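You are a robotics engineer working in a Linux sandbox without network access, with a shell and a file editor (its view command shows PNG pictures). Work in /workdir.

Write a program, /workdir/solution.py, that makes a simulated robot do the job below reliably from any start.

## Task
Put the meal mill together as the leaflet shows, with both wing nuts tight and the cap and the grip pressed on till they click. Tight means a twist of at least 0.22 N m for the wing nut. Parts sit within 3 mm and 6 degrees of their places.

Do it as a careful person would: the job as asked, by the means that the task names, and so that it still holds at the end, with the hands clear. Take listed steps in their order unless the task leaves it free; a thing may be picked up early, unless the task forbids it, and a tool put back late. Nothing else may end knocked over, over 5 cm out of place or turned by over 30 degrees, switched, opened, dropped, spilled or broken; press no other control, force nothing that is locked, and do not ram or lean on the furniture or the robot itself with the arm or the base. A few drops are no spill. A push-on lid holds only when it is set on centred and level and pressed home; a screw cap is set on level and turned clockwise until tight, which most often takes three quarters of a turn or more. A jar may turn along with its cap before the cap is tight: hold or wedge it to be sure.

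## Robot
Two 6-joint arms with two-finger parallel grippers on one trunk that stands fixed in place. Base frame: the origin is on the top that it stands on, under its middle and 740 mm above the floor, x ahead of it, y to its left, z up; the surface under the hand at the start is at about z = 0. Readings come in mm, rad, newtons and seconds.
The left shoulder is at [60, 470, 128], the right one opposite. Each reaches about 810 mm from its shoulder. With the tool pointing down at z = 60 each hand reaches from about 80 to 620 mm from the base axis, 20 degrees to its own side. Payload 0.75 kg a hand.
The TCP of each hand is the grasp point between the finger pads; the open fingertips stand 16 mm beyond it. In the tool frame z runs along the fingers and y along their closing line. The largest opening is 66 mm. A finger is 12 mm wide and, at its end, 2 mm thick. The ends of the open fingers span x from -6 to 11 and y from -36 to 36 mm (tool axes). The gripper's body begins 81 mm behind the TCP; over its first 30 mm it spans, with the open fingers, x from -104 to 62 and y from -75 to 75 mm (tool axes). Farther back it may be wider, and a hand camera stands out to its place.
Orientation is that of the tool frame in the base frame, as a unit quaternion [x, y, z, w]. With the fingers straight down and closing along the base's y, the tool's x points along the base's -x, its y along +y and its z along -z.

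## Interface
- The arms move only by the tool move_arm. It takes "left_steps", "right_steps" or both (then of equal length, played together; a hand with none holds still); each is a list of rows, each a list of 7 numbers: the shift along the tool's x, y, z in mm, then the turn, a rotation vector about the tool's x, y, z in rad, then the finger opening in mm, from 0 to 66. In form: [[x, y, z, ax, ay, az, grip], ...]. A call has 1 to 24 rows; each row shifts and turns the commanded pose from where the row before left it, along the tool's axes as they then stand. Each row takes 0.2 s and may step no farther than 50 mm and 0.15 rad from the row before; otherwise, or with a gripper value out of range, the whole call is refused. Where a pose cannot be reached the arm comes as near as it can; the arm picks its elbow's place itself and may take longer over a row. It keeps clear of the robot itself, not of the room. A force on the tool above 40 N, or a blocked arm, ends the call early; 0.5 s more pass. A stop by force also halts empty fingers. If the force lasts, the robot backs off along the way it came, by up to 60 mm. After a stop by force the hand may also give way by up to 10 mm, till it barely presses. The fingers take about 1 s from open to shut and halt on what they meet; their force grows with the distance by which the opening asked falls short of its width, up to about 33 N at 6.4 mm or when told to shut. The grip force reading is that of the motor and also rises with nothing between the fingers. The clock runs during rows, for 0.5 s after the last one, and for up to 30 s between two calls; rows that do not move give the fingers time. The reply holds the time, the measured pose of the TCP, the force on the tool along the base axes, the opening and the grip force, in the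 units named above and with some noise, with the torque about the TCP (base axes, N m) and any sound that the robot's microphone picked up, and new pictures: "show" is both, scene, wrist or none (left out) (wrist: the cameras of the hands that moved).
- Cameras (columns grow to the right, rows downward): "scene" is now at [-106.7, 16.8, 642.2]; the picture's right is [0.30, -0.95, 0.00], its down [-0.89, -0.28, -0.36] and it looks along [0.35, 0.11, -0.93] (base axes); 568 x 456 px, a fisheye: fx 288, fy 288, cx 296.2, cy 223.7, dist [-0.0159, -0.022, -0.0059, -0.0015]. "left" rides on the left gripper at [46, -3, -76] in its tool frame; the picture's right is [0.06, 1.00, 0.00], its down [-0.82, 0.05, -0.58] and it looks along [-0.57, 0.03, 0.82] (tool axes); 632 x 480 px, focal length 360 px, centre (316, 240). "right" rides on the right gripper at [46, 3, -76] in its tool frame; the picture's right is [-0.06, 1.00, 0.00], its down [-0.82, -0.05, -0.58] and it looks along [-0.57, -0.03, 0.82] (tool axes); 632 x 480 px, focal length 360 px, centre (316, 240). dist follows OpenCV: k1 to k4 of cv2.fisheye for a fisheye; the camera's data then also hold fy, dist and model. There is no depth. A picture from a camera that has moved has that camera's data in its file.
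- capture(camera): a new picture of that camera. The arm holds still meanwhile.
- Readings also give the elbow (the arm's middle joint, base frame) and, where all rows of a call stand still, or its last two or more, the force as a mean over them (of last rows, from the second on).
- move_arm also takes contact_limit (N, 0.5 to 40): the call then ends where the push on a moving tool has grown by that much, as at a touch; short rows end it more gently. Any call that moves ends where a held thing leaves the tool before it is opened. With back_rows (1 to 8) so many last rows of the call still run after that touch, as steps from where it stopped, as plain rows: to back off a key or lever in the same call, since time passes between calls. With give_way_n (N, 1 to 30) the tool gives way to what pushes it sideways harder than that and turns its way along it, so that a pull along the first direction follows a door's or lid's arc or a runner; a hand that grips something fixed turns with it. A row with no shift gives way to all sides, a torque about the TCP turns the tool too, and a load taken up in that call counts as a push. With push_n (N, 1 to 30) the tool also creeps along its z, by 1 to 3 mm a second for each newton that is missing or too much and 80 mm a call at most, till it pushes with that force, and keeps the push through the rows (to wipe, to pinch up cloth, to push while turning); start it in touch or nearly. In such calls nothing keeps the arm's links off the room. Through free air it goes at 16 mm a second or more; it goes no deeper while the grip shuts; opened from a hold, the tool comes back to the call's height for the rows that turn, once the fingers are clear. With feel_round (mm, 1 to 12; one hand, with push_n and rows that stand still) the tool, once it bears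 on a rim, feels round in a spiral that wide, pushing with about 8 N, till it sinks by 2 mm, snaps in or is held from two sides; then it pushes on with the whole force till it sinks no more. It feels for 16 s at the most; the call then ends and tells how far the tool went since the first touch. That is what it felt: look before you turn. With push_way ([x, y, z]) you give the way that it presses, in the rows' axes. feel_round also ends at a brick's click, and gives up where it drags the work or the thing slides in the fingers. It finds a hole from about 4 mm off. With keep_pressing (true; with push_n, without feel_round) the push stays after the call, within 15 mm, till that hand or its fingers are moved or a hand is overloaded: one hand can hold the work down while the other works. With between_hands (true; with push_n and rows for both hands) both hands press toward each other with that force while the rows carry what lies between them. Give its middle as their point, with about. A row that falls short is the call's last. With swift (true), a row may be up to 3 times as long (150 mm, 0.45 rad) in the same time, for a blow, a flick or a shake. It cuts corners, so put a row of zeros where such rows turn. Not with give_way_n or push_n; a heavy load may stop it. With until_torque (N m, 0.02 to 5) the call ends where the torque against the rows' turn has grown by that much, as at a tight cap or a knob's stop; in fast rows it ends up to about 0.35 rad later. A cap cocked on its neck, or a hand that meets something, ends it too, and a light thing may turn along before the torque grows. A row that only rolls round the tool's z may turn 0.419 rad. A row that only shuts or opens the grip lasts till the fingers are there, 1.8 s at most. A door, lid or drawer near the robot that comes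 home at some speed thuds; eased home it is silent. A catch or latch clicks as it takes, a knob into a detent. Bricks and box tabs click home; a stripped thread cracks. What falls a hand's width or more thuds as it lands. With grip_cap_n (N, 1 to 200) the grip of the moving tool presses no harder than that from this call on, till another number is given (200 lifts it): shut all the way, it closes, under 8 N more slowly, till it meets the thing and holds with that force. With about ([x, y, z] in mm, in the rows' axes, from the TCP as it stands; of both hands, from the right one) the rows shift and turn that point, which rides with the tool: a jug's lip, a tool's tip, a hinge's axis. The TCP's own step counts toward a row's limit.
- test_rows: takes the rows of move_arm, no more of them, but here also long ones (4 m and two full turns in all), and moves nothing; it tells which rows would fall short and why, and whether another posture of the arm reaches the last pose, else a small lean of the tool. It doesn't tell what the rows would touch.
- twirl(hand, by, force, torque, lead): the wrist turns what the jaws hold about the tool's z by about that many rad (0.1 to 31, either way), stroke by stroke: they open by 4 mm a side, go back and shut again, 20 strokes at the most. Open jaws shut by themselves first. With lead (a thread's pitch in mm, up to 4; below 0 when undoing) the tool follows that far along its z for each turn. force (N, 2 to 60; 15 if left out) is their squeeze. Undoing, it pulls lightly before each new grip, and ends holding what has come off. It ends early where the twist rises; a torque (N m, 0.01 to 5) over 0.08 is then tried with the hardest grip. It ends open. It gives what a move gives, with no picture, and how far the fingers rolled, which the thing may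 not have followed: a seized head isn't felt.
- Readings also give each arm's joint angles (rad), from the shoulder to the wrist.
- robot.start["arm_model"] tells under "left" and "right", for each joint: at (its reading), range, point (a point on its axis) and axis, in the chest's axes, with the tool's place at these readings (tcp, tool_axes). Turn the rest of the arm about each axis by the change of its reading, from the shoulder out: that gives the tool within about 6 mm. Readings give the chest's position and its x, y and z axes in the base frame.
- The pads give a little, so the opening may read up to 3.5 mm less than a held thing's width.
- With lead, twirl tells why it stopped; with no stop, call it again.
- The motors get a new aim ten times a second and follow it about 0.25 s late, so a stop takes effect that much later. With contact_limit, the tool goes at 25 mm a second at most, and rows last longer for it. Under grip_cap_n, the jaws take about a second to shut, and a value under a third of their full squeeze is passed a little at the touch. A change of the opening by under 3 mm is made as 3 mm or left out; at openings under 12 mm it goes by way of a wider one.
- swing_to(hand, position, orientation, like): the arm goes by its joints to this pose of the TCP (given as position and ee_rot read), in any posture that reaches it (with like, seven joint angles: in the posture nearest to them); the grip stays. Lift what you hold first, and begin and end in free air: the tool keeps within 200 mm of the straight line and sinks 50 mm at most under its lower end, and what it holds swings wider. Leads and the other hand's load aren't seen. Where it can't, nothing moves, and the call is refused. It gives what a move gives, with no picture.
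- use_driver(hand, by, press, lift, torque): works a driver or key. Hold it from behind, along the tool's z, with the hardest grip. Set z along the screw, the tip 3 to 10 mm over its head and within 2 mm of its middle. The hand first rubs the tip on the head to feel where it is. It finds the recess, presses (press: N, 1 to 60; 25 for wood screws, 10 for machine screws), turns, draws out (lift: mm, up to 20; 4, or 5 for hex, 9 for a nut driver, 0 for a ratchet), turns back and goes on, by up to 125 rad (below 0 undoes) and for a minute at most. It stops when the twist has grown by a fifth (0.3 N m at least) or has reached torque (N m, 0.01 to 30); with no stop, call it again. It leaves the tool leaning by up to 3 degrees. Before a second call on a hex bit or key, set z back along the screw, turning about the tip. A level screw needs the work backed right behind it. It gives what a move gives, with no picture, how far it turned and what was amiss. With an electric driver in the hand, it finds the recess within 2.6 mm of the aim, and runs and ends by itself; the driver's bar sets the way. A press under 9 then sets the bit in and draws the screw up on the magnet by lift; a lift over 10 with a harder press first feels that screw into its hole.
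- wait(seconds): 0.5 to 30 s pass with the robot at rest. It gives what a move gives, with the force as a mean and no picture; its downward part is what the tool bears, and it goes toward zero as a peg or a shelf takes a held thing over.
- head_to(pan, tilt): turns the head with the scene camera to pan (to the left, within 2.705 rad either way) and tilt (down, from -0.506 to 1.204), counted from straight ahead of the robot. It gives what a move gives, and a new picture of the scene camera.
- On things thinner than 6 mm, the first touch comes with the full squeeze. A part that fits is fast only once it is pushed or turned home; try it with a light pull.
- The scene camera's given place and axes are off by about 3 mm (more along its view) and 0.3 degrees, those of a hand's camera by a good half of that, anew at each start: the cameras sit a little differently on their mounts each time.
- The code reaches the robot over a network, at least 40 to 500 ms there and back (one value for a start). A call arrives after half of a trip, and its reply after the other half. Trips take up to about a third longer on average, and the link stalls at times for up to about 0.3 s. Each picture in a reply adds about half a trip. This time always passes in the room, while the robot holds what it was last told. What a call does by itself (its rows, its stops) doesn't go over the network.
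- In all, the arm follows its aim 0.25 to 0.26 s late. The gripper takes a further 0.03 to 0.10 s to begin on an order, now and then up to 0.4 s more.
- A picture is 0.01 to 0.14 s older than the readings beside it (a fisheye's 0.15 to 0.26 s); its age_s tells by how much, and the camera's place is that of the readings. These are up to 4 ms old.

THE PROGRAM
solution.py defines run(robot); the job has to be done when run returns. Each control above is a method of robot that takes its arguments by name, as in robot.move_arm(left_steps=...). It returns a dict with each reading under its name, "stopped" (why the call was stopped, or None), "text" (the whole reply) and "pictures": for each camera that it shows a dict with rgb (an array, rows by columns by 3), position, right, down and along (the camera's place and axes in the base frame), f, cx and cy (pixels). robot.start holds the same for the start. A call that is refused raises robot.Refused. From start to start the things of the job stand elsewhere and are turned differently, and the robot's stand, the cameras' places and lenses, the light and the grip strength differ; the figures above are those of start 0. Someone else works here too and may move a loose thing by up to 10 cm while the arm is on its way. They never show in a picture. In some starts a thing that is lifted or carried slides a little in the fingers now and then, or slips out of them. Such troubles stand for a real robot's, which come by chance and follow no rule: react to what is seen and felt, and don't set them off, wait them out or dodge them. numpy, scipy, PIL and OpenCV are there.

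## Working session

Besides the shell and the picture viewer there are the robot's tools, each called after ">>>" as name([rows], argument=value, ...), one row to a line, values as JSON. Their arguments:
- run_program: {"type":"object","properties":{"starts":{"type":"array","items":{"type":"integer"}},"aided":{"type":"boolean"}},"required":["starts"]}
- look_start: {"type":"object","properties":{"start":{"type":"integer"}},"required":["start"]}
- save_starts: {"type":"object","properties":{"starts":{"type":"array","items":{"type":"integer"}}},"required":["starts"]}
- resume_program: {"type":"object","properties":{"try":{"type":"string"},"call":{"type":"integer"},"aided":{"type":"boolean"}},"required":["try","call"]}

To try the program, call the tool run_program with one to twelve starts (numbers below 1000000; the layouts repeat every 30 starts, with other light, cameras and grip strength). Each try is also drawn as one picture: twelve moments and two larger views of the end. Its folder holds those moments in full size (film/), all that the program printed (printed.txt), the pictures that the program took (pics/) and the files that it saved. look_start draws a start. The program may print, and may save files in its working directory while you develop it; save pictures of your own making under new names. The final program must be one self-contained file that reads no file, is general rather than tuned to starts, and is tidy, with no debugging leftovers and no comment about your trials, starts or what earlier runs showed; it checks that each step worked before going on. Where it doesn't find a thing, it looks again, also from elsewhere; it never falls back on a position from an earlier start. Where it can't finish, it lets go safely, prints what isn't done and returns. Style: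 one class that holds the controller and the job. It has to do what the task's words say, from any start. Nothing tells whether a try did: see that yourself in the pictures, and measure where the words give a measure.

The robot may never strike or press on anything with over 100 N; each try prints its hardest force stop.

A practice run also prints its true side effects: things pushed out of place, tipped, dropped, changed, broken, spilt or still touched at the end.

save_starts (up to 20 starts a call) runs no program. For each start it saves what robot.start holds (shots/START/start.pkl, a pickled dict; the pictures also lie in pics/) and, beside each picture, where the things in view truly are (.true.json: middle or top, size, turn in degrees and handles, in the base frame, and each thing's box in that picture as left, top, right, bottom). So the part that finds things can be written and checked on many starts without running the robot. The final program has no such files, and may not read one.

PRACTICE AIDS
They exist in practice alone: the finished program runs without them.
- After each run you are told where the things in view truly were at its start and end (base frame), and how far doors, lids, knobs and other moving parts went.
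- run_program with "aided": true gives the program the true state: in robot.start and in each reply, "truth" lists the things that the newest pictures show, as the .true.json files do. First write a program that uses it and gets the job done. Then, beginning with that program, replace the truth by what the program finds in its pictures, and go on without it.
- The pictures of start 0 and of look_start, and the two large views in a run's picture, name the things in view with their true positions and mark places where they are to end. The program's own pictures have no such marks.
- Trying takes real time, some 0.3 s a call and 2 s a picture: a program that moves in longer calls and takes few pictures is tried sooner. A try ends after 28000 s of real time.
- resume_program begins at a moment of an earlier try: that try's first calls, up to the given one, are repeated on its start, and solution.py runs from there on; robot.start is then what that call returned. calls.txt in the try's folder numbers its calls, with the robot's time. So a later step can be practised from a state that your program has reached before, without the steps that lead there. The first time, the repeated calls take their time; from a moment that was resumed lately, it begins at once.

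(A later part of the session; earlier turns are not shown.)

```bash
cd /workdir; cat src/c_see.py
```

```text
# -------------------------------------------------------------------------- pictures


def camera_pose(picture):
    pose = shift(*picture['position'])
    pose[:3, :3] = Rotation.from_matrix(np.c_[picture['right'], picture['down'], picture['along']]).as_matrix()
    return pose


def project(view, points):
    """The pixels of points that are given in the camera's frame."""
    if view.dist is None:
        return points[..., :2] / points[..., 2:] * view.focal + view.centre
    angle = np.arctan2(norm(points[..., :2], axis=-1, keepdims=True), points[..., 2:])
    radius = angle * np.polyval([*view.dist[::-1], 1], angle**2)
    return unit(points[..., :2]) * radius * view.focal + view.centre


def pixels_of(view, points):
    return project(view, placed(inv(view.pose), points))


def ground(view, pixels, z=0.0):
    """Where the rays through some pixels meet the level z."""
    flat = (np.asarray(pixels, float) - view.centre) / view.focal
    if view.dist is not None:
        angle = radius = norm(flat, axis=-1, keepdims=True)
        for _ in range(8):
            angle = np.minimum(radius / np.polyval([*view.dist[::-1], 1], angle**2), 1.5)
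        flat = unit(flat) * np.tan(angle)
    rays = np.concatenate([flat, np.ones_like(flat[..., :1])], -1) @ view.pose[:3, :3].T
    return view.pose[:3, 3] + rays * (z - view.pose[2, 3]) / np.minimum(rays[..., 2:], -1e-6)


def in_picture(view, pixels, border=4):
    size = np.array(view.image.shape[1::-1])
    return ((pixels >= border) & (pixels < size - border - 1)).all(-1)


def facing(mesh, pose):
    """The triangles that face the camera, of a mesh posed in the camera's frame."""
    triangles = placed(pose, mesh.corners)[mesh.triangles]
    a, b, c = triangles.transpose(1, 0, 2)
    return triangles[((np.cross(b - a, c - a) * a).sum(1) < 0) & (triangles[..., 2].min(1) > 1)]


def hidden(points, triangles):
    """Which points lie behind any of the triangles, both in the camera's frame."""
    out = np.zeros(len(points), bool)
    if not len(points):
        return out
    spots, flat = points[:, :2] / points[:, 2:], triangles[..., :2] / triangles[..., 2:]
    near = ((flat.max(1) > spots.min(0)) & (flat.min(1) < spots.max(0))).all(1)
    flat, depths = flat[near], triangles[near, :, 2]
    low, high, x, y = flat.min(1), flat.max(1), spots[:, :1], spots[:, 1:]
    i, j = np.nonzero((x > low[:, 0]) & (x < high[:, 0]) & (y > low[:, 1]) & (y < high[:, 1]))
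    d = flat[j] - spots[i, None]
    share = d[:, [1, 2, 0], 0] * d[:, [2, 0, 1], 1] - d[:, [1, 2, 0], 1] * d[:, [2, 0, 1], 0]
    share /= share.sum(1, keepdims=True) - 1e-18
    depth = 1 / ((share / depths[j]).sum(1) + 1e-12)
    out[i[(share.min(1) >= 0) & (depth < points[i, 2] - 0.7)]] = True
    return out


def outline(view, mesh, pose, screens=(), spacing=3.0):
    """Points along the edges that a camera sees of a mesh, with their pixels and normals."""
    seen = inv(view.pose) @ pose
    starts, ends = placed(seen, mesh.corners)[mesh.edges.T]
    front = (mesh.normals @ seen[:3, :3].T * starts[:, None]).sum(2) < 0
    shown = (front[:, 0] != front[:, 1]) | (mesh.sharp & front.all(1))
    edge = np.nonzero(shown & (starts[:, 2] > 5) & (ends[:, 2] > 5))[0]
    lengths = norm(project(view, starts[edge]) - project(view, ends[edge]), axis=1).clip(1e-6, 900)
    marks = np.arange(spacing / 2, lengths.sum(), spacing)
    which = np.searchsorted(lengths.cumsum(), marks)
    edge, share = edge[which], 1 - (lengths.cumsum()[which] - marks) / lengths[which]
    points = starts[edge] + (ends - starts)[edge] * share[:, None]
    bare = ~hidden(points, facing(mesh, seen))
    keep = np.nonzero(bare & in_picture(view, project(view, points)))[0]
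    if screens:
        keep = keep[~hidden(points[keep], np.concatenate(screens))]
    edge, share, points = edge[keep], share[keep], points[keep]
    pixels = project(view, points)
    along = unit(project(view, points + 0.1 * unit(ends - starts)[edge]) - pixels)
    return Record(points=placed(inv(seen), points), pixels=pixels, edge=edge, share=share,
                  outward=unit(mesh.normals[edge].sum(1)), normals=along[:, ::-1] * (-1, 1), shown=len(keep) / max(1, bare.sum()))


def find_edges(view, line, reach):
    """For each point of an outline the likeliest edge across it, and that edge's weight."""
    steps = np.arange(-reach - 1, reach + 1.01, 0.5)
    across = line.pixels[:, None] + steps[:, None] * line.normals[:, None]
    along = (line.normals[:, ::-1] * (1, -1))[:, None]
    colours = sum(cv2.remap(view.image, (across + k * along).astype(np.float32), None, cv2.INTER_LINEAR,
                            borderMode=cv2.BORDER_REPLICATE) for k in (-1.5, 0, 1.5)) / 3
    slope = 100 * norm(colours[:, 2:] - colours[:, :-2], axis=2) / (colours[:, 1:-1].mean(2) + 40)
    before, here, after, steps = slope[:, :-2], slope[:, 1:-1], slope[:, 2:], steps[2:-2]
    merit = (here >= before) * (here > after) * np.sqrt(here) * np.exp(-0.5 * (steps / (0.6 * reach)) ** 2)
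    best = np.arange(len(merit)), merit.argmax(1)
    curve = np.minimum(before[best] - 2 * here[best] + after[best], -1e-6)
    offset = np.clip(steps[best[1]] + 0.25 * (before[best] - after[best]) / curve, -reach, reach)
    weight = np.clip((here[best] - 2.5) / 8, 0, 1) * (merit[best] > 0)
    return line.pixels + offset[:, None] * line.normals, weight


def loose(item, sigma, pivot=None, anchor=None):
    """Lets refine move a thing or a view away from anchor: sigma holds for the axes of the frame pivot."""
    pivot = shift(*item.pose[:3, 3]) if pivot is None else pivot
    rest = inv(pivot) @ (item.pose if anchor is None else anchor)
    return Record(item=item, pivot=pivot, rest=rest, step=step_of(inv(pivot) @ item.pose @ inv(rest)),
                  sigma=np.maximum(sigma, 1e-6))


def refine(views, things, freedoms, reaches=(6, 4, 3, 2, 2), screens=(), focus=None, search=0):
    """Moves the loose things and views till the things' outlines lie on the pictures' edges.

    Edges near the point focus count most. With search, each outline is first sought as a
    whole within so many pixels. Each thing is left with its count of outline points and
    the share of them that fit.
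    """
    prior = np.concatenate([free.sigma for free in freedoms]) ** -2.0
    for whole, reach in [(True, search)] * (search > 0) + [(False, reach) for reach in reaches]:
        matches = []
        for view in views:
            faces = [(t, facing(t.kind.mesh, inv(view.pose) @ t.pose)) for t in (*things, *screens)]
            for thing in things:
                covers = [f for t, f in faces if t is not thing]
                line = outline(view, thing.kind.mesh, thing.pose, [*view.screens, *covers],
                               max(3.0, 1.4 * scale_at(view, thing.pose[:3, 3])))
                if whole:
                    offset, score = best_shift(view, thing.kind, thing.pose, reach, covers)
                    matches.append((view, thing, line, line.pixels + offset, np.full(len(line.pixels), score)))
                elif len(line.points):
                    matches.append((view, thing, line, *find_edges(view, line, reach)))
        scale = max(0.5, reach / 4)
        for _ in range(3):
            for thing in things:
                thing.count = thing.hits = 0
            normal, pull = np.diag(prior), prior * np.concatenate([free.step for free in freedoms])
            for view, thing, line, goal, weight in matches:
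                world = placed(thing.pose, line.points)
                miss = ((pixels_of(view, world + np.r_[np.zeros((1, 3)), 0.01 * np.eye(3)][:, None]) - goal)
                        * line.normals).sum(2)
                miss, slope = miss[0], (miss[1:] - miss[0]).T / 0.01
                jacobian = np.zeros((len(miss), len(freedoms), 6))
                for i, free in enumerate(freedoms):
                    if free.item is thing or free.item is view:
                        push = slope @ free.pivot[:3, :3] * (1 if free.item is thing else -1)
                        lever = placed(inv(free.pivot), world) - free.step[:3]
                        jacobian[:, i] = np.c_[push, np.cross(lever, push)]
                jacobian = jacobian.reshape(len(miss), len(prior))
                trust = weight / (1 + (miss / scale) ** 2) ** 2 / (3 * scale**2)
                if focus is not None:
                    trust /= 1 + (norm(world - focus, axis=1) / 60) ** 2
                # Blur makes a thing look a little thicker or thinner, which tells nothing of its place.
                swell = (slope * (line.outward @ thing.pose[:3, :3].T)).sum(1)
                weighted = trust[:, None] * (jacobian - np.outer(swell, (trust * swell) @ jacobian)
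                                             / (trust @ swell**2 + 0.12**-2))
                normal += weighted.T @ jacobian
                pull += weighted.T @ miss
                thing.count += len(miss)
                thing.hits += weight[abs(miss) < 0.9].sum()
            for free, change in zip(freedoms, np.linalg.solve(normal, pull).reshape(-1, 6)):
                free.step = free.step - change
                free.item.pose = free.pivot @ nudge(free.step) @ free.rest
    for thing in things:
        thing.fit = thing.hits / max(thing.count, 20)


WAYS_IN = (((6, 4, 3, 2), 0), ((20, 14, 10, 7, 5, 3, 2), 0), ((7, 5, 3, 2), 22))


def improve(views, thing, sigma, pivot, hops, screens=()):
    """Refits a thing from each of some hops away, to get it off edges that are not its own.

    A hop is a step in the frame pivot, or an angle about the thing's own axis.
    """
    first, best = thing.pose, Record(merit=-np.inf)
    for number, hop in enumerate([None] * len(WAYS_IN) + hops):
        if hop is None:
            thing.pose = first
        else:
            thing.pose = pivot @ nudge(hop) @ inv(pivot) @ best.pose if np.ndim(hop) else best.pose @ rz(hop)
        reaches, search = WAYS_IN[number] if hop is None else ((9, 5, 3, 2), 0)
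        refine(views, [thing], [loose(thing, sigma, pivot, first)], reaches, screens, search=search)
        count = count if number else thing.count
        moved = placed(thing.pose, thing.kind.mesh.corners) - placed(first, thing.kind.mesh.corners)
        merit = 2 * thing.hits / (thing.count + count + 20) - 0.002 * norm(moved, axis=1).mean()
        if merit > best.merit + 0.01:
            best = Record(merit=merit, pose=thing.pose, fit=thing.fit)
    thing.pose, thing.fit = best.pose, best.fit


def hops_for(kind, *steps):
    """Hops both ways along (axis, size) steps, and turns for a kind that is not round."""
    turns = [] if kind.order == ROUND else np.array([13, 8, 4]) / max(kind.radius, 30)
    return [sign * hop for hop in (*(np.eye(6)[axis] * size for axis, size in steps), *turns) for sign in (1, -1)]


def edge_map(image):
    """For each pixel the direction of its edge, as a vector of twice the angle."""
    gx, gy = (cv2.Sobel(image, cv2.CV_32F, *way) / 8 for way in ((1, 0), (0, 1)))
    xx, xy, yy = (gx * gx).sum(2), (gx * gy).sum(2), (gy * gy).sum(2)
    strength = np.clip((100 * np.sqrt(xx + yy) / (image.mean(2) + 40) - 2.5) / 10, 0, 1)
    weight = strength / (np.hypot(xx - yy, 2 * xy) + 1e-6)
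    return cv2.GaussianBlur(np.dstack([(xx - yy) * weight, 2 * xy * weight]), (0, 0), 0.8)


def silhouette(view, triangles):
    """The mask that some triangles, in the camera's frame, cover in the picture."""
    mask = np.zeros(view.image.shape[:2], np.uint8)
    for corners in np.round(project(view, triangles).clip(-2000, 2000) * 16).astype(np.int32):
        cv2.fillConvexPoly(mask, corners, 1, shift=4)
    return mask


def best_shift(view, kind, pose, reach, covers=()):
    """The shift in pixels at which a thing at this pose matches the picture best, and how well.

    The match counts the edges and, for a kind that has a colour, how that fills it.
    """
    line = outline(view, kind.mesh, pose, [*view.screens, *covers], spacing=2.0)
    if len(line.pixels) < 12:
        return np.zeros(2), 0.0
    spots = np.round(line.pixels).astype(int)
    low, size = spots.min(0) - 4, np.ptp(spots, axis=0) + 9
    nx, ny = line.normals.T
    pattern = np.zeros((size[1], size[0], 3), np.float32)
    np.add.at(pattern, tuple((spots - low).T[::-1]), np.c_[nx * nx - ny * ny, 2 * nx * ny, 0 * nx] / len(nx))

    def window(layer, grow):
        return cv2.warpAffine(layer, np.c_[np.eye(2), grow - low], tuple(map(int, size + 2 * grow)))

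    layers = np.dstack([window(view.edges, reach), window(view.colours.get(kind.colour, view.clear), reach)])
    if kind.colour:
        mask, clear = window(silhouette(view, facing(kind.paint, inv(view.pose) @ pose)), 0), window(view.clear, 0)
        inside = cv2.erode(mask, np.ones((3, 3))) * clear
        around = (cv2.dilate(mask, np.ones((7, 7))) - mask) * clear
        pattern[..., 2] = inside / (inside.sum() + 1) - around / (around.sum() + 1)
        pattern /= 2
    scores = cv2.matchTemplate(layers, pattern, cv2.TM_CCORR)
    y, x = np.unravel_index(scores.argmax(), scores.shape)
    return np.array([x - reach, y - reach], float), max(0.0, scores[y, x]) * min(1.0, line.shown / 0.6) ** 0.5


def above(values, limit, softness=0.08):
    return np.clip((values - limit) / softness + 0.5, 0, 1)


def colour_maps(image, clear, table):
    """How well each pixel matches each of the things' colours, judged against the table's."""
    colour = (image + 3) / (table + 3)
    value = colour.max(2)
    coarse = cv2.resize(np.where(clear > 0, value, 1), None, fx=0.1, fy=0.1, interpolation=cv2.INTER_AREA)
    value /= cv2.resize(percentile_filter(coarse, 70, 21).clip(0.6, 1.5), value.shape[::-1])
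    green, blue = colour[..., 1] / colour[..., 0], colour[..., 2] / colour[..., 1]
    grey = above(green, 0.87) * above(blue, 0.82)
    warm = above(green, 0.56) * above(0.9, green)
    maps = {'dark': grey * above(0.62, value, 0.16), 'steel': grey * above(0.86, value, 0.2),
            'gold': above(green, 0.56) * above(0.6, blue, 0.14), 'red': above(0.56, green),
            'wood': warm * above(blue, 0.54) * above(0.84, blue) * above(value, 0.58, 0.2),
            'brown': warm * above(blue, 0.66) * above(0.8, value, 0.2)}
    return {name: (match * clear).astype(np.float32) for name, match in maps.items()}


def scale_at(view, point):
    """Pixels per mm."""
    return view.focal / norm(point - view.pose[:3, 3])


def middle_of(thing):
    return placed(thing.pose, thing.kind.middle)


def match(views, kind, pose, reach=0):
    """How well a thing at this pose suits the views, from 0 to about 1."""
    return np.mean([best_shift(view, kind, pose, reach)[1] for view in views])


def locate(views, thing, starts, reach, sigma, level=True, keep=2):
    """Tries a thing near each of the start poses and leaves it where it suits the views best.

    From a start it may shift by reach mm: on its level, or else across the first view.
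    """
    view, kind, trials = views[0], thing.kind, []
    for pose in starts:
        middle = placed(pose, kind.middle)
        scale = scale_at(view, middle)
        offset, score = best_shift(view, kind, pose, int(reach * scale))
        moved = (ground(view, pixels_of(view, middle) + offset, middle[2]) - middle if level
                 else view.pose[:3, :2] @ offset / scale)
        trials.append((score, shift(*moved) @ pose))
    results, tilts = [], []
    for _, pose in sorted(trials, key=lambda trial: -trial[0]):
        if sum(abs(tilt - pose[2, 2]) < 0.5 for tilt in tilts) >= keep:
            continue
        thing.pose = pose
        tilts.append(pose[2, 2])
        refine(views, [thing], [loose(thing, sigma, shift(*middle_of(thing)))], (6, 4, 3, 2))
        results.append((np.sqrt(match(views, kind, thing.pose) * thing.fit), thing.fit, thing.pose))
    thing.score, thing.fit, thing.pose = max(results, key=lambda result: result[0])
    return thing.score


def resting_poses(kind, x, y, z=0.0, step=20):
    """The ways that a thing can rest with its middle over a spot, in turns of step degrees."""
    poses = []
    for rest in kind.rests:
        span = 360 // kind.order if abs(rest[2, 2]) > 0.9 else 360
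        poses += [shift(x, y, z) @ rz(radians(yaw)) @ rest for yaw in range(0, span, step)]
    return poses


def leaning_poses(thing, rises=(6, 12, 20)):
    """A thing's pose, and those in which it leans on something with one side."""
    middle, corners, poses = shift(*middle_of(thing)), thing.kind.mesh.corners, [thing.pose]
    for rise, heading in product(rises, radians(np.arange(0, 360, 45))):
        pose = middle @ rz(heading) @ ry(rise / (2 * thing.kind.radius)) @ rz(-heading) @ inv(middle) @ thing.pose
        poses.append(shift(z=placed(thing.pose, corners)[:, 2].min() - placed(pose, corners)[:, 2].min()) @ pose)
    return poses


CELL = 3.0


def sample(view, layer, points):
    """The values of a layer of the picture at a grid of points; 0 outside of it."""
    seen = placed(inv(view.pose), points)
    return cv2.remap(layer, project(view, seen).astype(np.float32), None, cv2.INTER_LINEAR) * (seen[..., 2] > 1)


def cover(view, thing, level=-1.0):
    """Where a thing, or what it has above a level, shows in a picture, with a small margin."""
    triangles = facing(thing.kind.mesh, inv(view.pose) @ thing.pose)
    triangles = triangles[placed(view.pose, triangles)[..., 2].max(1) > level]
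    return cv2.dilate(silhouette(view, triangles), np.ones((7, 7))) > 0


def explain(view, thing):
    """Takes a known thing's edges and its colour out of a picture."""
    view.edges[cover(view, thing, 10)] = 0
    whole = cover(view, thing)
    for colour in ('dark', 'steel') if thing.kind.colour in ('dark', 'steel') else (thing.kind.colour,):
        view.colours[colour][whole] = 0


def colour_vote(views, colour, points):
    """For a grid of points, the share of the views that show a colour there."""
    total, weights = 0.0, 0.1
    for view in views:
        rays = view.pose[:3, 3] - points
        weight = (unit(rays)[..., 2] - 0.4).clip(0, 1) * (400 / norm(rays, axis=-1)) ** 2
        total = total + weight * sample(view, view.colours[colour] * view.open, points)
        weights = weights + weight * sample(view, view.open, points)
    return (total / weights).astype(np.float32)


def footprint(kind, pose):
    """A pattern of cells around a thing's middle: what it covers from above, less a band around that."""
    half = int(kind.radius / CELL) + 4
    mask = np.zeros((2 * half + 1,) * 2, np.uint8)
    corners = (placed(pose, kind.mesh.corners) - placed(pose, kind.middle))[:, 1::-1] / CELL + half
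    for triangle in np.round(corners * 16).astype(np.int32)[kind.mesh.triangles]:
        cv2.fillConvexPoly(mask, triangle, 1, shift=4)
    band = cv2.dilate(mask, np.ones((7, 7))) - cv2.dilate(mask, np.ones((3, 3)))
    return (mask / mask.sum() - 0.7 * band / band.sum()).astype(np.float32)


def likely_spots(kind, vote, cells, count):
    """The points at which a kind's footprint, as it could rest, suits a colour's vote best."""
    best = np.max([cv2.filter2D(vote, -1, footprint(kind, pose), borderType=cv2.BORDER_CONSTANT)
                   for pose in resting_poses(kind, 0, 0, step=15)], axis=0)
    found = []
    while len(found) < count and best.max() > 0.12:
        at = np.unravel_index(best.argmax(), best.shape)
        found.append(np.append(cells[at], placed(kind.rests[0], kind.middle)[2]))
        best[norm(cells - cells[at], axis=-1) < 12 + kind.radius / 2] = 0
    return found
```

```bash
cd /workdir; cat src/d_job.py
```

```text
# --------------------------------------------------------------------------- the job

DOWN = np.array([0.0, 0.0, -1.0])
ROOM_LOW, ROOM_HIGH = np.array([-900.0, -900.0, -9.0]), np.array([395.0, 740.0, 2000.0])
WORK_AREA = np.array(list(product(range(-320, 321, 40), range(-500, 501, 40), [10])), float)
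SHELVES = {'mill': (74, 84, 8.0), 'block': (35, 55, 26.0), 'board': (50, 50, 12.0), 'rest': (28, 51, 12.0)}
TIGHT = 0.45
TURNING = ('shaft', 'cone burr', 'worm', 'setting ring', 'crank', 'cap', 'grip')


def stage(name, base, seat, gates, entry=None, way=DOWN, drop=2.0, order=None, nose=(0, 0, 0), click=0.0, slew=0.0):
    """One part's place in the frame of its base, and the way in.

    Gates are the distances before the seat at which it has to find a close fit, and entry
    is where it is still clear of everything. It may be let go drop mm before the seat.
    A part that clicks home has to be pressed for its last click mm. Where it sticks, it is
    turned to and fro by slew.
    """
    return Record(name=name, base=base, seat=seat, gates=gates, entry=entry or gates[0] + 22, way=np.array(way),
                  drop=drop, order=order or KINDS[name].order, nose=nose, click=click, slew=slew)


STAGES = [
    stage('pan', 'mill', shift(-19.5, 0, 8.5) @ rz(-pi / 2), (88,), 100, (1.0, 0, 0), nose=(0, 45, 34)),
    stage('shaft', 'mill', shift(z=52), (22,), 57, nose=(0, 0, 38)),
    stage('cone burr', 'shaft', shift(z=28), (168, 138, 68), drop=20, slew=0.2),
    stage('worm', 'shaft', shift(z=62), (134, 104, 34), drop=12, slew=0.2),
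    stage('ring burr', 'mill', shift(z=80) @ rz(pi / 2), (15,), 195, drop=6, slew=0.06),
    stage('hopper', 'mill', shift(z=98.4), (50, 10), 176, nose=(0, 0, 66), slew=0.02),
    stage('spacer', 'mill', shift(0, POST, 164), (44,)),
    stage('spacer', 'mill', shift(0, -POST, 164), (44,)),
    stage('bridge', 'mill', shift(z=184), (64, 24), slew=0.02),
    stage('bush', 'shaft', shift(z=132), (64, 34, 10)),
    stage('wing nut', 'mill', shift(0, POST, 202.5), (5.5,), 30, drop=0.5, order=ROUND),
    stage('wing nut', 'mill', shift(0, -POST, 202.5), (5.5,), 30, drop=0.5, order=ROUND),
    stage('setting ring', 'shaft', shift(z=154), (42, 12)),
    stage('crank', 'shaft', shift(z=168), (28, 15), slew=0.14),
    stage('cap', 'shaft', shift(z=182), (14,), drop=0, click=5),
    stage('grip', 'crank', shift(CRANK_ARM, 0, 14), (31,), drop=0, click=5),
]


class Assembler:
    """Controls both arms and does the job."""

    def __init__(self, robot):
        self.robot = robot
        self.random = np.random.default_rng(0)
        self.things = []
        self.sightings = []
        self.misses = []
        self.failures = []
        self.clicks = 0
        self.table_colour = {}
        self.mill = None
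        self.floor = 215.0
        self.arms = {}
        for hand in SIDE:
            read = reading_pose(robot.start, hand)
            lens = inv(read) @ camera_pose(robot.start['pictures'][hand])
            self.arms[hand] = Record(
                given_lens=lens, lens=lens, base=np.eye(4), offsets=np.zeros(6), mount=np.eye(4), trim=np.eye(4),
                aim=read, joints=backward(hand, read), goal=None, stance=None, way=np.zeros(6), lag=np.zeros(6), order=FULL_OPENING,
                opening=robot.start[hand + '_opening'], load=None, held=None, width=0.0, view=None, later=[],
                rest=backward(hand, shift(250, -450 * SIDE[hand], 330) @ pointing(0.3 * SIDE[hand], 0)))

    # ------------------------------------------------------------------------ moving

    def pose_at(self, hand, joints=None):
        """The true pose of the tool at these joint readings, or at the present ones."""
        arm = self.arms[hand]
        joints = arm.joints if joints is None else joints
        return arm.base @ forward(hand, joints + arm.offsets) @ arm.mount @ arm.trim

    def joints_for(self, hand, pose):
        arm = self.arms[hand]
        return backward(hand, inv(arm.base) @ pose @ inv(arm.mount @ arm.trim)) - arm.offsets

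    def note(self, reply):
        """Takes in the readings of a reply."""
        self.reply = reply
        self.clicks += 'click' in reply['text']
        for hand, arm in self.arms.items():
            joints = backward(hand, reading_pose(reply, hand))
            arm.joints = np.where(np.isnan(joints), arm.joints, joints)
            arm.opening = reply[hand + '_opening']
            if arm.load is not None:
                arm.load.pose = self.pose_at(hand) @ arm.held

    def send(self, hand, aims, **options):
        """Commands a row for each aim. Returns whether all of them were carried out."""
        arm, rows = self.arms[hand], []
        for aim in aims:
            step = step_of(inv(arm.aim) @ aim)
            count = int(max(norm(step[:3]) / 49, norm(step[3:]) / 0.148)) + 1
            for pose in between(arm.aim, aim, count):
                rows.append([*map(float, step_of(inv(arm.aim) @ pose)), float(arm.order)])
                arm.aim = pose
        for first in range(0, len(rows), 24):
            reply = self.robot.move_arm(**{hand + '_steps': rows[first:first + 24]}, **options)
            self.note(reply)
            short = reply['stopped'] or 'as far as the arm can' in reply['text']
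            if short:
                arm.aim = reading_pose(reply, hand)
            if arm.load is not None and ('left the tool' in reply['text'] or arm.opening < arm.width / 2 - 2):
                name, arm.load = arm.load.name, None
                raise InterruptedError(f'the {name} has slipped out of the {hand} hand')
            if short:
                return False
        return True

    def follow(self, hand, path, touching=False, onward=False, **options):
        """Leads the joints along a path, allowing for their sag and for their friction.

        An onward path begins where the last one was to end, so a push is kept up.
        """
        arm, aims = self.arms[hand], []
        last, run = arm.goal if onward else arm.joints, np.zeros(6)
        for joints in path:
            change, last = joints - last, joints
            arm.way = np.clip(arm.way + change / 0.002, -1, 1)
            run = np.where(run * change < 0, 0, run) + change
            aims.append(joints + arm.lag + JOINT_FRICTION * arm.way)
        done = self.send(hand, forward(hand, aims), **options)
        arm.goal = last if done else arm.joints
        if done and not touching:
            arm.lag = np.clip(arm.lag + 0.8 * (abs(run) > 0.005) * (last - arm.joints), -0.06, 0.06)
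        return done

    def straight(self, hand, pose, pace=10.0, **options):
        """Moves the tool along a straight line, by about pace mm a row."""
        start = self.pose_at(hand, self.arms[hand].goal if options.get('onward') else None)
        step = step_of(inv(start) @ pose)
        count = int(max(norm(step[:3]), 200 * norm(step[3:])) / pace) + 1
        path = self.joints_for(hand, between(start, pose, count))
        path = path[np.cumsum(joint_room(path) < -0.12) == 0]
        return len(path) > 0 and self.follow(hand, path, **options) and len(path) == count

    def error_from(self, hand, pose, way=DOWN):
        """How far the tool is from a pose; an error along way counts half."""
        error = step_of(inv(pose) @ self.pose_at(hand))
        offset = pose[:3, :3] @ error[:3]
        return max(norm(np.cross(offset, way)), abs(offset @ way) / 2, norm(error[3:]) * 45)

    def settle(self, hand, pose, way=DOWN, back=7.0, tolerance=0.6, tries=5):
        """Brings the tool exactly to a pose, with all joints arriving as if it went on along way."""
        goal = self.joints_for(hand, pose)
        before = self.joints_for(hand, shift(*(-back * way)) @ pose)
        if min(joint_room(goal), joint_room(before)) < -0.12:
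            return np.inf
        before -= 0.007 * np.where(goal > before, 1, -1)
        for _ in range(tries):
            lead = int(norm((before - self.arms[hand].joints) * JOINT_LEVER) / 15) + 2
            self.follow(hand, [*np.linspace(self.arms[hand].joints, before, lead)[1:], before,
                               *np.linspace(before, goal, 6)[1:]])
            if self.error_from(hand, pose, way) < tolerance:
                break
        return self.error_from(hand, pose, way)

    def open_to(self, hand, opening, **options):
        arm = self.arms[hand]
        arm.order = float(np.clip(opening, 0, FULL_OPENING))
        self.send(hand, [arm.aim] * 2, **options)

    def fixtures(self, without=()):
        """Points on all that stands still."""
        clouds = [placed(t.pose, t.kind.cloud) for t in self.things if not any(t is w for w in without)]
        return np.concatenate([*clouds, FEET_CLOUD]).astype(np.float32)

    def arm_rods(self, hand, joints):
        elbow, wrist, _ = (frame[:3, 3] for frame in links(hand, joints + self.arms[hand].offsets))
        return rod(elbow, wrist, 36), rod(SHOULDER[hand], elbow, 45)

    def arm_cloud(self, hand, joints):
        rods = [loft.reshape(-1, 3) for loft in self.arm_rods(hand, joints)]
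        return np.concatenate([placed(self.pose_at(hand, joints), HAND_CLOUD), *rods]).astype(np.float32)

    def arm_mesh(self, hand):
        arm, tool = self.arms[hand], self.pose_at(hand)
        return solid(*(placed(tool, loft) for loft in (*fingers(arm.opening, 1.5), *HAND_BODY)),
                     *(loft[[0, -1]] for loft in self.arm_rods(hand, arm.joints)))

    def obstacles(self, hand):
        """Points on all that this hand could hit."""
        other = OTHER[hand]
        return np.r_[self.fixtures([self.arms[hand].load]), self.arm_cloud(other, self.arms[other].joints)]

    def clearance(self, hand, joints, points, opening=None, floor=0.0, enough=40.0):
        """The least gap between the arm, at these joints, and the points, the table or the walls."""
        arm = self.arms[hand]
        opening = arm.order if opening is None else opening
        elbow, wrist, tool = links(hand, joints + arm.offsets)
        elbow, wrist, tool = elbow[:3, 3], wrist[:3, 3], arm.base @ tool @ arm.mount
        corners = HAND_CORNERS + np.outer(HAND_CORNERS[:, 2] > -60, (0, opening / 2, 0)) * np.sign(HAND_CORNERS)
        corners = placed(tool, corners)
        if arm.load is not None:
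            load = box_corners(arm.load.kind.mesh.corners)
            corners = np.r_[corners, placed(tool @ arm.held, load)]
        reach = np.r_[corners, [wrist, elbow]] - self.mill.pose[:3, 3]
        gaps = [enough, corners[:, 2].min() - max(floor, self.floor), (ROOM_HIGH - reach).min()]
        near = within(points, corners.min(0) - enough, corners.max(0) + enough)
        if arm.load is not None:
            inside = placed(inv(tool @ arm.held), near)
            gaps.append(np.maximum(load.min(0) - inside, inside - load.max(0)).max(1).min(initial=enough))
        near = ((near - tool[:3, 3]) @ tool[:3, :3]).astype(np.float32)
        gaps.append(gap(within(near, (-107 - enough, -999, -999), (68 + enough, 999, enough - 64)), BODY_PLANES) - 2)
        near[:, 1] = abs(near[:, 1]) - opening / 2
        gaps.append(gap(within(near, np.array([-27, 0, -75]) - enough, np.array([27, 24, 16]) + enough), FINGER_PLANES))
        for start, end, radius in ((wrist, elbow, 40), (elbow, 0.6 * elbow + 0.4 * SHOULDER[hand], 44)):
            near = within(points, np.minimum(start, end) - radius - enough, np.maximum(start, end) + radius + enough)
            near = near - start
            share = np.clip(near @ (end - start) / norm(end - start) ** 2, 0, 1)
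            gaps.append(norm(near - share[:, None] * (end - start), axis=1).min(initial=99) - radius)
        return min(gaps)

    def allowed(self, hand, joints):
        """Whether the robot lets the hand come this near to the foot of its own arm."""
        pose = forward(hand, joints)
        if norm((placed(pose, HAND_CLOUD) - SHOULDER[hand])[:, :2], axis=1).min() > 135:
            return True
        row = [*map(float, step_of(inv(self.arms[hand].aim) @ pose)), 40.0]
        return 'body' not in self.robot.test_rows(**{hand + '_steps': [row]})['text']

    def route(self, hand, goal, margin):
        """Joint positions by which the arm gets to goal without touching anything, or None."""
        arm, points = self.arms[hand], self.obstacles(hand)
        ends = np.array([arm.joints, goal])
        end_gaps = np.array([self.clearance(hand, q, points, enough=margin + 3) for q in ends])
        end_spots = forward(hand, ends)[:, :3, 3]

        def free(joints):
            away = norm(end_spots - forward(hand, joints)[:3, 3], axis=1)
            need = min(margin, (end_gaps - 3 + 0.12 * away).min())
            return self.clearance(hand, joints, points, enough=margin) >= need

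        nodes = [arm.rest]
        for end in ends:
            pose = self.pose_at(hand, end)
            nodes += [self.joints_for(hand, shift(z=rise) @ pose @ shift(z=-back))
                      for rise, back in ((25, 0), (60, 0), (130, 0), (0, 40), (40, 70))]
            nodes += [end - (0, lift, bend, 0, 0, 0)
                      for lift, bend in ((0.15, 0), (0.35, 0), (0.7, 0), (0.6, -0.4), (0.2, 0.5))]
        for extra in (0, 25, 60, 120):
            mixes = self.random.uniform(size=(extra, 6))
            nodes += list(ends[0] * mixes + ends[1] * (1 - mixes) - (0, 0.4, 0, 0, 0, 0)
                          + self.random.normal(size=(extra, 6)) * 0.35)
            nodes = [q for q in nodes if joint_room(q) > 0 and free(q)]
            graph = np.array([*ends, *nodes])
            lengths = norm((graph[:, None] - graph) * JOINT_LEVER, axis=2) + 30
            tested = set()
            while True:
                total, before = dijkstra(lengths, indices=1, return_predecessors=True)
                if np.isinf(total[0]):
                    break
                chain = [0]
                while chain[-1] != 1:
                    chain.append(before[chain[-1]])
                for a, b in zip(chain, chain[1:]):
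                    if (a, b) not in tested:
                        tested.add((a, b))
                        steps = np.linspace(graph[a], graph[b], int(lengths[a, b] / 20) + 2)[1:-1]
                        if not all(free(q) for q in self.random.permutation(steps)):
                            lengths[a, b] = lengths[b, a] = 0
                            break
                else:
                    return graph[chain]
        return None

    def travel(self, hand, goal, margin=25.0):
        """Takes the arm through free air to the joint position goal."""
        route = self.route(hand, goal, margin) if joint_room(goal) > -0.12 else None
        if route is None:
            return False
        path = []
        for first, last in zip(route, route[1:]):
            count = int(norm((last - first) * JOINT_LEVER) / 32) + 3
            path += [first + (last - first) * (1 - np.cos(pi * (i + 1) / count)) / 2 for i in range(count)]
        self.arms[hand].trim = np.eye(4)
        return self.follow(hand, path)

    def take_over(self):
        """Makes each arm's commanded pose a known one: the pose at which it stands."""
        start = self.robot.start
        for hand in SIDE:
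            self.note(self.robot.swing_to(hand=hand, position=list(start[hand + '_position']),
                                          orientation=list(start[hand + '_ee_rot']),
                                          like=list(start[hand + '_joint angles'])))

    def park(self, hand):
        arm = self.arms[hand]
        if abs(arm.joints - arm.rest).max() > 0.1:
            self.travel(hand, arm.rest)
```

```bash
cd /workdir; cat src/e_look.py
```

```text
    # ----------------------------------------------------------------------- looking

    def look(self, camera):
        """Takes a picture and gives it its true pose, its edges and its colours."""
        picture = self.robot.capture(camera=camera)['pictures'][camera]
        image = cv2.GaussianBlur(picture['rgb'].astype(np.float32), (0, 0), 0.7)
        view = Record(camera=camera, image=image, focal=picture['f'], dist=picture.get('dist'),
                      centre=np.array([picture['cx'], picture['cy']]) - 0.5, pose=camera_pose(picture), screens=[])
        if camera in SIDE:
            arm = self.arms[camera]
            view.joints, view.pose = arm.joints, self.pose_at(camera) @ arm.lens
            view.screens.append(facing(solid(*fingers(arm.opening, 0.9)), inv(arm.lens)))
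        view.screens += [facing(self.arm_mesh(hand), inv(view.pose)) for hand in SIDE if hand != camera]
        self.digest(view)
        return view

    def digest(self, view):
        view.clear = np.ones(view.image.shape[:2], np.float32)
        for screen in view.screens:
            view.clear *= 1 - silhouette(view, screen)
        view.edges = edge_map(view.image) * view.clear[..., None]
        spots = self.shown(view, view.pose, WORK_AREA + (self.mill.pose[:3, 3] if self.mill else (300, 0, 0)))[1]
        if len(spots) > 15 or view.camera not in self.table_colour:
            self.table_colour[view.camera] = np.median(view.image[spots[:, 1], spots[:, 0]], axis=0)
        view.colours = colour_maps(view.image, view.clear, self.table_colour[view.camera])

    @staticmethod
    def shown(view, pose, points, border=4):
        """Which points this view's camera would show from a pose, and their pixels."""
        seen = placed(inv(pose), points)
        pixels = np.round(project(view, seen).clip(-9, 9999)).astype(int)
        shown = (seen[:, 2] > 1) & in_picture(view, pixels, border)
        shown[shown] = view.clear[pixels[shown, 1], pixels[shown, 0]] > 0
        return shown, pixels[shown]

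    def viewpoints(self, hand, target, distances, elevations, rolls=(0,), turn=15):
        """The joint positions at which the hand's camera looks at a point."""
        distance, elevation, heading, roll = np.array(
            list(product(distances, elevations, range(0, 360, turn), rolls)), float).T
        tools = pointing(radians(heading), radians(55 - elevation)) @ rz(radians(roll))
        cameras = tools @ self.arms[hand].lens
        tools[:, :3, 3] = target - cameras[:, :3, 3] - cameras[:, :3, 2] * distance[:, None]
        joints = self.joints_for(hand, tools)
        return joints[joint_room(joints) > 0.05]

    def face(self, hand, target, radius, distances, elevations, cost_of, keep_off=(), floor=50.0):
        """Takes the hand's camera to a clear view of a point. cost_of judges the lines of sight."""
        arm = self.arms[hand]
        choices = self.viewpoints(hand, target, distances, elevations)
        eyes = (self.pose_at(hand, choices) @ arm.lens)[:, :3, 3]
        costs = cost_of(target - eyes) + norm((choices - arm.joints) * JOINT_LEVER, axis=1) / 1800
        points = np.concatenate([self.obstacles(hand), *keep_off])
        around = points[norm(points - target, axis=1) > radius] - target
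        tries = 3
        for i in np.argsort(costs):
            ray = unit(eyes[i] - target)
            ahead = around[(around @ ray > 0) & (around @ ray < norm(eyes[i] - target))]
            if (tries and norm(np.cross(ahead, ray), axis=1).min(initial=99) > 9
                    and self.clearance(hand, choices[i], points, FULL_OPENING, floor, 22) >= 22
                    and self.allowed(hand, choices[i])):
                arm.order, tries = FULL_OPENING, tries - 1
                if self.travel(hand, choices[i]):
                    return True
        return False

    # ------------------------------------------------------------------- calibrating

    def find_mill(self):
        """Finds the mill's body, the largest red thing, with the head's camera."""
        kind = KINDS['mill']
        for pan, tilt in ((0.0, 1.1), (0.3, 0.95), (-0.3, 0.95)):
            self.note(self.robot.head_to(pan=pan, tilt=tilt))
            view = self.look('scene')
            spots = ground(view, np.dstack(np.indices(view.clear.shape)[::-1]), 40)
            red = (view.colours['red'] > 0.5) & (abs(spots - (375, 0, 40)) < (275, 450, 1)).all(2)
            count, _, sizes, centres = cv2.connectedComponentsWithStats(
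                cv2.morphologyEx(red.astype(np.uint8), cv2.MORPH_OPEN, np.ones((5, 5))))
            if count > 1:
                x, y, _ = ground(view, centres[1 + sizes[1:, cv2.CC_STAT_AREA].argmax()], 45)
                mill = Record(name='mill', kind=kind, seated=True)
                starts = [shift(x, y) @ rz(radians(yaw)) for yaw in range(-40, 41, 10)]
                if locate([view], mill, starts, 30, (10, 10, 0, 0, 0, 0.2)) > 0.4:
                    self.mill = mill
                    self.things.append(mill)
                    return True
        return False

    def find_clutter(self):
        """Finds the tall things at the back of the table, which the arms have to keep off."""
        view = self.look('scene')
        spots = list(product(range(400, 800, 90), range(-630, 631, 90)))
        for name, yaws in (('leaflet', range(-45, 46, 15)), ('tin', [0])):
            thing = Record(name=name, kind=KINDS[name], seated=False)
            starts = [shift(x, y) @ rz(radians(yaw)) for x, y in spots for yaw in yaws]
            if locate([view], thing, starts, 60, (20, 20, 0, 0, 0, 0.2), keep=5) > 0.25:
                self.things.append(thing)

    def fit_lens(self, hand, views):
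        """Finds where the camera truly sits on the hand, from the open fingers in its pictures."""
        arm, steps = self.arms[hand], []
        for view in views:
            seen = Record(**{**vars(view), 'pose': arm.given_lens, 'screens': [], 'edges': edge_map(view.image)})
            tips = Record(kind=Record(mesh=solid(*fingers(FULL_OPENING, 0, FINGER)), colour=None), pose=np.eye(4))
            offset, _ = best_shift(seen, tips.kind, tips.pose, 20)
            free = loose(seen, (2, 2, 2, 0.003, 0.003, 0.003), seen.pose)
            free.step[:2] = -offset * 100 / seen.focal
            seen.pose = seen.pose @ nudge(free.step)
            refine([seen], [tips], [free], (10, 6, 4, 3, 2, 2))
            steps.append(free.step)
        arm.lens = arm.given_lens @ nudge(np.median(steps, axis=0))

    def sight_mill(self, view, reach):
        """Finds the mill in a hand's picture and keeps that for the calibration."""
        mill = self.mill
        offset, _ = best_shift(view, mill.kind, mill.pose, reach)
        view.pose = view.pose @ nudge([0, 0, 0, offset[1] / view.focal, -offset[0] / view.focal, 0])
        refine([view], [mill], [loose(view, (30, 30, 30, 0.2, 0.2, 0.2), mill.pose @ shift(z=70))],
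               (14, 10, 7, 5, 3, 2, 2))
        if mill.fit > 0.4 and mill.count > 300:
            self.sightings.append((view.camera, view.joints, inv(view.pose) @ mill.pose))

    def fit_arms(self):
        """Finds the joint offsets, the hands' mounts and the mill's pose that suit all sightings."""
        first, middle = self.mill.pose, shift(z=70)

        def apply(x):
            self.mill.pose = shift(x[0], x[1]) @ first @ rz(x[2] / 300)
            for (hand, arm), (offsets, mount, base) in zip(self.arms.items(), x[3:].reshape(2, 3, 6)):
                shoulder = shift(*SHOULDER[hand])
                arm.offsets, arm.mount = offsets / 150, nudge(mount / (3, 3, 3, 1000, 1000, 1000))
                arm.base = shoulder @ nudge(base / (5, 5, 5, 1500, 1500, 1500)) @ inv(shoulder)

        def residuals(x):
            apply(x)
            errors = np.array([inv(self.mill.pose @ middle) @ self.pose_at(hand, joints) @ self.arms[hand].lens
                               @ seen @ middle for hand, joints, seen in self.sightings])
            return np.r_[(step_of(errors) * (1, 1, 1, 120, 120, 120)).ravel(), 0.06 * x]

        result = least_squares(residuals, np.zeros(39), loss='soft_l1')
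        apply(result.x)
        return result.fun[:-39].reshape(-1, 6)

    def tour(self, hand, goals):
        """Takes a picture from each of some joint positions high over the table."""
        arm, goals, views = self.arms[hand], list(goals), []
        while goals:
            goal = goals.pop(int(norm((goals - arm.joints) * JOINT_LEVER, axis=1).argmin()))
            if self.travel(hand, goal, 35):
                views.append(self.look(hand))
        self.park(hand)
        return views

    def calibrate(self):
        """Shows the mill to each hand's camera from widely different postures. Returns the views."""
        views = []
        for hand in SIDE:
            points, choices = self.obstacles(hand), []
            for distance in range(280, 700, 50):
                if len(choices) < 120 or distance < 450:
                    choices += [q for q in self.viewpoints(hand, placed(self.mill.pose, (0, 0, 70)), [distance],
                                                           range(15, 90, 8), (-30, 0, 30))
                                if self.clearance(hand, q, points, floor=225) >= 36]
            choices, chosen = np.array(choices), [self.arms[hand].joints]
            for _ in range(9):
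                chosen.append(choices[norm(choices[:, None] - chosen, axis=2).min(1).argmax()])
            own = self.tour(hand, chosen[1:])
            for view in own:
                self.sight_mill(view, 60)
            self.fit_lens(hand, own)
            self.arms[hand].view = Record(**{key: vars(own[0])[key] for key in ('image', 'clear', 'focal', 'centre', 'dist')})
            views += own
        for again in (True, False):
            self.misfit = self.fit_arms()
            self.sightings = []
            for view in views:
                view.pose = self.pose_at(view.camera, view.joints) @ self.arms[view.camera].lens
                if again:
                    self.sight_mill(view, 12)
        return views

    # ----------------------------------------------------------------- finding things

    def covered(self, view, pose, spots):
        """Which spots this view's camera would show well from a pose."""
        rays = pose[:3, 3] - spots
        return self.shown(view, pose, spots, 30)[0] & (norm(rays, axis=1) < 560) & (unit(rays)[:, 2] > 0.7)

    def survey(self, views):
        """Adds views from above till they show each spot of the work area twice."""
        spots = placed(self.mill.pose, WORK_AREA)
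        for hand in SIDE:
            own = spots[:, 1] * SIDE[hand] < 20
            points = self.obstacles(hand)
            choices = np.concatenate([self.viewpoints(hand, spot, (400,), (65, 85), turn=45)
                                      for spot in spots[own][::5]])
            cover = np.array([self.covered(self.arms[hand].view, pose, spots) & own
                              for pose in self.pose_at(hand, choices) @ self.arms[hand].lens])
            need, goals = 2.0 - sum((self.covered(view, view.pose, spots) for view in views), 0 * spots[:, 0]), []
            while len(goals) < 9:
                gains = cover @ need.clip(0, 2) ** 2 * self.random.uniform(0.9, 1.0, len(cover))
                best = gains.argmax()
                if gains[best] < 12:
                    break
                if self.clearance(hand, choices[best], points, floor=215) >= 36:
                    goals.append(choices[best])
                    need -= cover[best]
                cover[norm(choices - choices[best], axis=1) < 0.25] = False
            views += self.tour(hand, goals)
        self.floor = 0.0
        return views

    def levels_at(self, name, point):
        """The heights at which a thing of this name could rest near a point."""
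        levels = {0.0, 12.0} if name == 'bridge' else {0.0}
        for thing in self.things:
            if thing.name in SHELVES and name not in SHELVES:
                *size, level = SHELVES[thing.name]
                if (abs(placed(inv(thing.pose), point)[:2]) < np.add(size, 8)).all():
                    levels.add(level)
        return levels

    def fitted(self, views, name, middle, reach):
        """A thing of this name, resting near a point in the way that suits the views best."""
        kind, trials = KINDS[name], []
        groups = [resting_poses(kind, *middle[:2], level, int(np.clip(300 / kind.radius, 4, 18)))
                  for level in self.levels_at(name, middle)]
        lean = 0.002
        if name == 'shaft' and middle[2] > 60:
            upright = Record(kind=kind, pose=shift(*middle[:2], 6))
            groups, lean = [[pose @ rz(yaw) for pose in leaning_poses(upright, (9,)) for yaw in (0, 0.5, 1.0)]], 0.02
        for starts in groups:
            trials.append(Record(name=name, kind=kind, seated=False, sure=False))
            locate(views, trials[-1], starts, reach, (5, 5, 0.3, lean, lean, 0.2), keep=2 + 3 * (lean > 0.01))
        return max(trials, key=lambda thing: thing.score)

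    def weigh(self, views, name, middle):
        """A thing of this name near a point, placed and scored by the views that show it best."""
        radius = KINDS[name].radius
        ring = (middle + circle(min(radius * 0.6, 40), 0, 8))[None]
        merits = [sample(view, view.open, ring).mean() ** 2 * scale_at(view, middle)
                  * unit(view.pose[:3, 3] - middle)[2] for view in views]
        views = [views[i] for i in np.argsort(merits)[:-5:-1] if merits[i] > 0.3 * max(merits)]
        if not views:
            return Record(name=name, score=0.0)
        thing = self.fitted(views[:1], name, middle, 6 + radius / 4)
        doubt = 0.12 * sum(n == name and norm(spot - middle_of(thing)) < 15 for n, spot in self.misses)
        doubt += 0.15 * (name == 'shaft' and middle[2] < 60)
        return Record(name=name, thing=thing, views=views, doubt=doubt,
                      score=match(views, thing.kind, thing.pose, 3) - doubt)

    def find(self, views, names):
        """Finds things of these names in the views and adds them to the known ones."""
        low, high = placed(self.mill.pose, WORK_AREA).min(0) - 60, placed(self.mill.pose, WORK_AREA).max(0) + 60
        cells = np.dstack(np.meshgrid(*(np.arange(low[i], high[i], CELL) for i in (0, 1)), indexing='ij'))
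        for view in views:
            view.open = view.clear * ~cover(view, Record(kind=Record(mesh=FEET), pose=np.eye(4)))
            for thing in self.things:
                if thing.name not in SHELVES or thing is self.mill:
                    view.open *= ~cover(view, thing, 10)
                    explain(view, thing)
        votes, names = {}, list(names)
        for shelves in (True, False):
            leads = []
            for name in dict.fromkeys(name for name in names if (name in SHELVES) == shelves):
                kind = KINDS[name]
                key = kind.colour, 40 if name == 'hopper' else 12
                if key not in votes:
                    votes[key] = colour_vote(views, key[0], np.dstack([cells, np.full(cells.shape[:2], key[1])]))
                spots = likely_spots(kind, votes[key], cells, 7)
                if name == 'shaft':
                    spots[:0] = [placed(t.pose, (0, y, 104)) for t in self.all_named('block') for y in (-30, 30)]
                for number, spot in enumerate(spots):
                    leads.append(self.weigh(views, name, spot))
                    if kind.radius > 60 and number and max(t.score for t in leads if t.name == name) > 0.42:
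                        break
            while True:
                lead = max((t for t in leads if t.name in names and t.score > 0.2), key=lambda t: t.score, default=None)
                if lead is None:
                    break
                thing, before = lead.thing, lead.score
                lead.score = thing.score = match(lead.views, thing.kind, thing.pose, 3) - lead.doubt
                if lead.score > before - 0.01:
                    self.adopt(thing, views)
                    names.remove(thing.name)
                    lead.score = 0.0

    def adopt(self, thing, views):
        """Adds a thing to the known ones, so that nothing else is seen in its place."""
        self.things.append(thing)
        for view in views:
            if thing.name not in SHELVES:
                explain(view, thing)
            else:
                view.colours['brown'] *= ~cover(view, thing)
        if thing.name == 'bridge' and thing.pose[2, 3] > 6 and not self.all_named('rest'):
            self.things.append(Record(name='rest', kind=KINDS['rest'], seated=False, pose=shift(z=-12) @ thing.pose))

    def all_named(self, name):
        return [thing for thing in self.things if thing.name == name]

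    def missing(self):
        """The names of the parts that have not been found."""
        names = [step.name for step in STAGES]
        for thing in self.things:
            if thing.name in names:
                names.remove(thing.name)
        return names

    def forget(self, thing):
        """Drops a part that is no longer where it was, and notes that place."""
        self.things = [other for other in self.things if other is not thing]
        self.misses.append((thing.name, middle_of(thing)))

    def views_of(self, middle, radius, distance, elevation, count=1, earlier=()):
        """Pictures of a point on the table, from as many sides."""
        views = list(earlier)

        def cost_of(rays):
            steep = abs(np.degrees(np.arcsin(unit(rays)[:, 2])) + elevation) / 40
            alike = sum((unit(rays) @ view.pose[:3, 2] - 0.7).clip(0, 1) * 8 for view in views)
            return steep + alike + norm(rays, axis=1) / 150 + self.random.uniform(0, 0.1, len(rays))

        for _ in range(count):
            for hand in sorted(SIDE, key=lambda hand: norm(SHOULDER[hand] - middle)):
                self.park(OTHER[hand])
                if self.face(hand, middle, radius, distance + np.array([0, 40, 90]), (42, 54, 64, 75, 85), cost_of):
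                    views.append(self.look(hand))
                    break
        return views

    def search(self, name, everywhere):
        """Looks for a lost part around where it was last, or on the whole table."""
        spots = [spot for missed, spot in self.misses if missed == name]
        if everywhere or not spots:
            for hand in SIDE:
                self.park(hand)
                self.open_to(hand, FULL_OPENING)
            views = self.survey([])
        else:
            views = self.views_of(spots[-1] * (1, 1, 0), 90, 340, 78, 3)
        self.find(views, self.missing())

    def inspect(self, thing):
        """Looks closely at a loose part, and finds out what it is and how it rests.

        Returns whether it is the part that it was taken for.
        """
        name, kind, middle = thing.name, thing.kind, middle_of(thing)
        shot = middle, kind.radius + 12, 130 + kind.radius * 1.3, 62 if name == 'shaft' else 75
        views = self.views_of(*shot, 2 if name == 'shaft' else 1)
        if not views:
            return False
        doubted = self.missing() + [t.name for t in self.things if t.kind.grips and not t.sure]
        rivals = {other for other in doubted if other != name and KINDS[other].colour == kind.colour
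                  and 0.6 < KINDS[other].radius / kind.radius < 1.6 and kind.radius < 45 and not thing.sure}
        best = max((self.fitted(views, other, middle, 10 + kind.radius / 4) for other in (name, *rivals)),
                   key=lambda trial: trial.score + 0.02 * (trial.name == name))
        if best.kind.order in (2, 4) and abs(best.pose[2, 2]) > 0.9:
            starts = best.pose @ rz(radians(np.arange(0, 360 / best.kind.order, 5)))
            locate(views, best, starts, 1, (2, 2, 0.5, 0.002, 0.002, 0.1), keep=4)
        if 0.2 < best.score < 0.55 and name != 'shaft':
            views, leaning = self.views_of(middle_of(best), *shot[1:], earlier=views), Record(**vars(best))
            locate(views, best, [best.pose], 3, (3, 3, 0.5, 0.002, 0.002, 0.1))
            if locate(views, leaning, leaning_poses(best), 5, (5, 5, 3, 0.1, 0.1, 0.2), keep=5) > best.score + 0.1:
                best = leaning
        if best.score < 0.35:
            self.forget(thing)
            return False
        if best.name != name and best.name not in self.missing():
            double = min((t for t in self.all_named(best.name) if not t.sure), key=lambda t: t.score)
            double.name, double.kind = name, kind
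        vars(thing).update(vars(best), sure=True)
        return best.name == name
```

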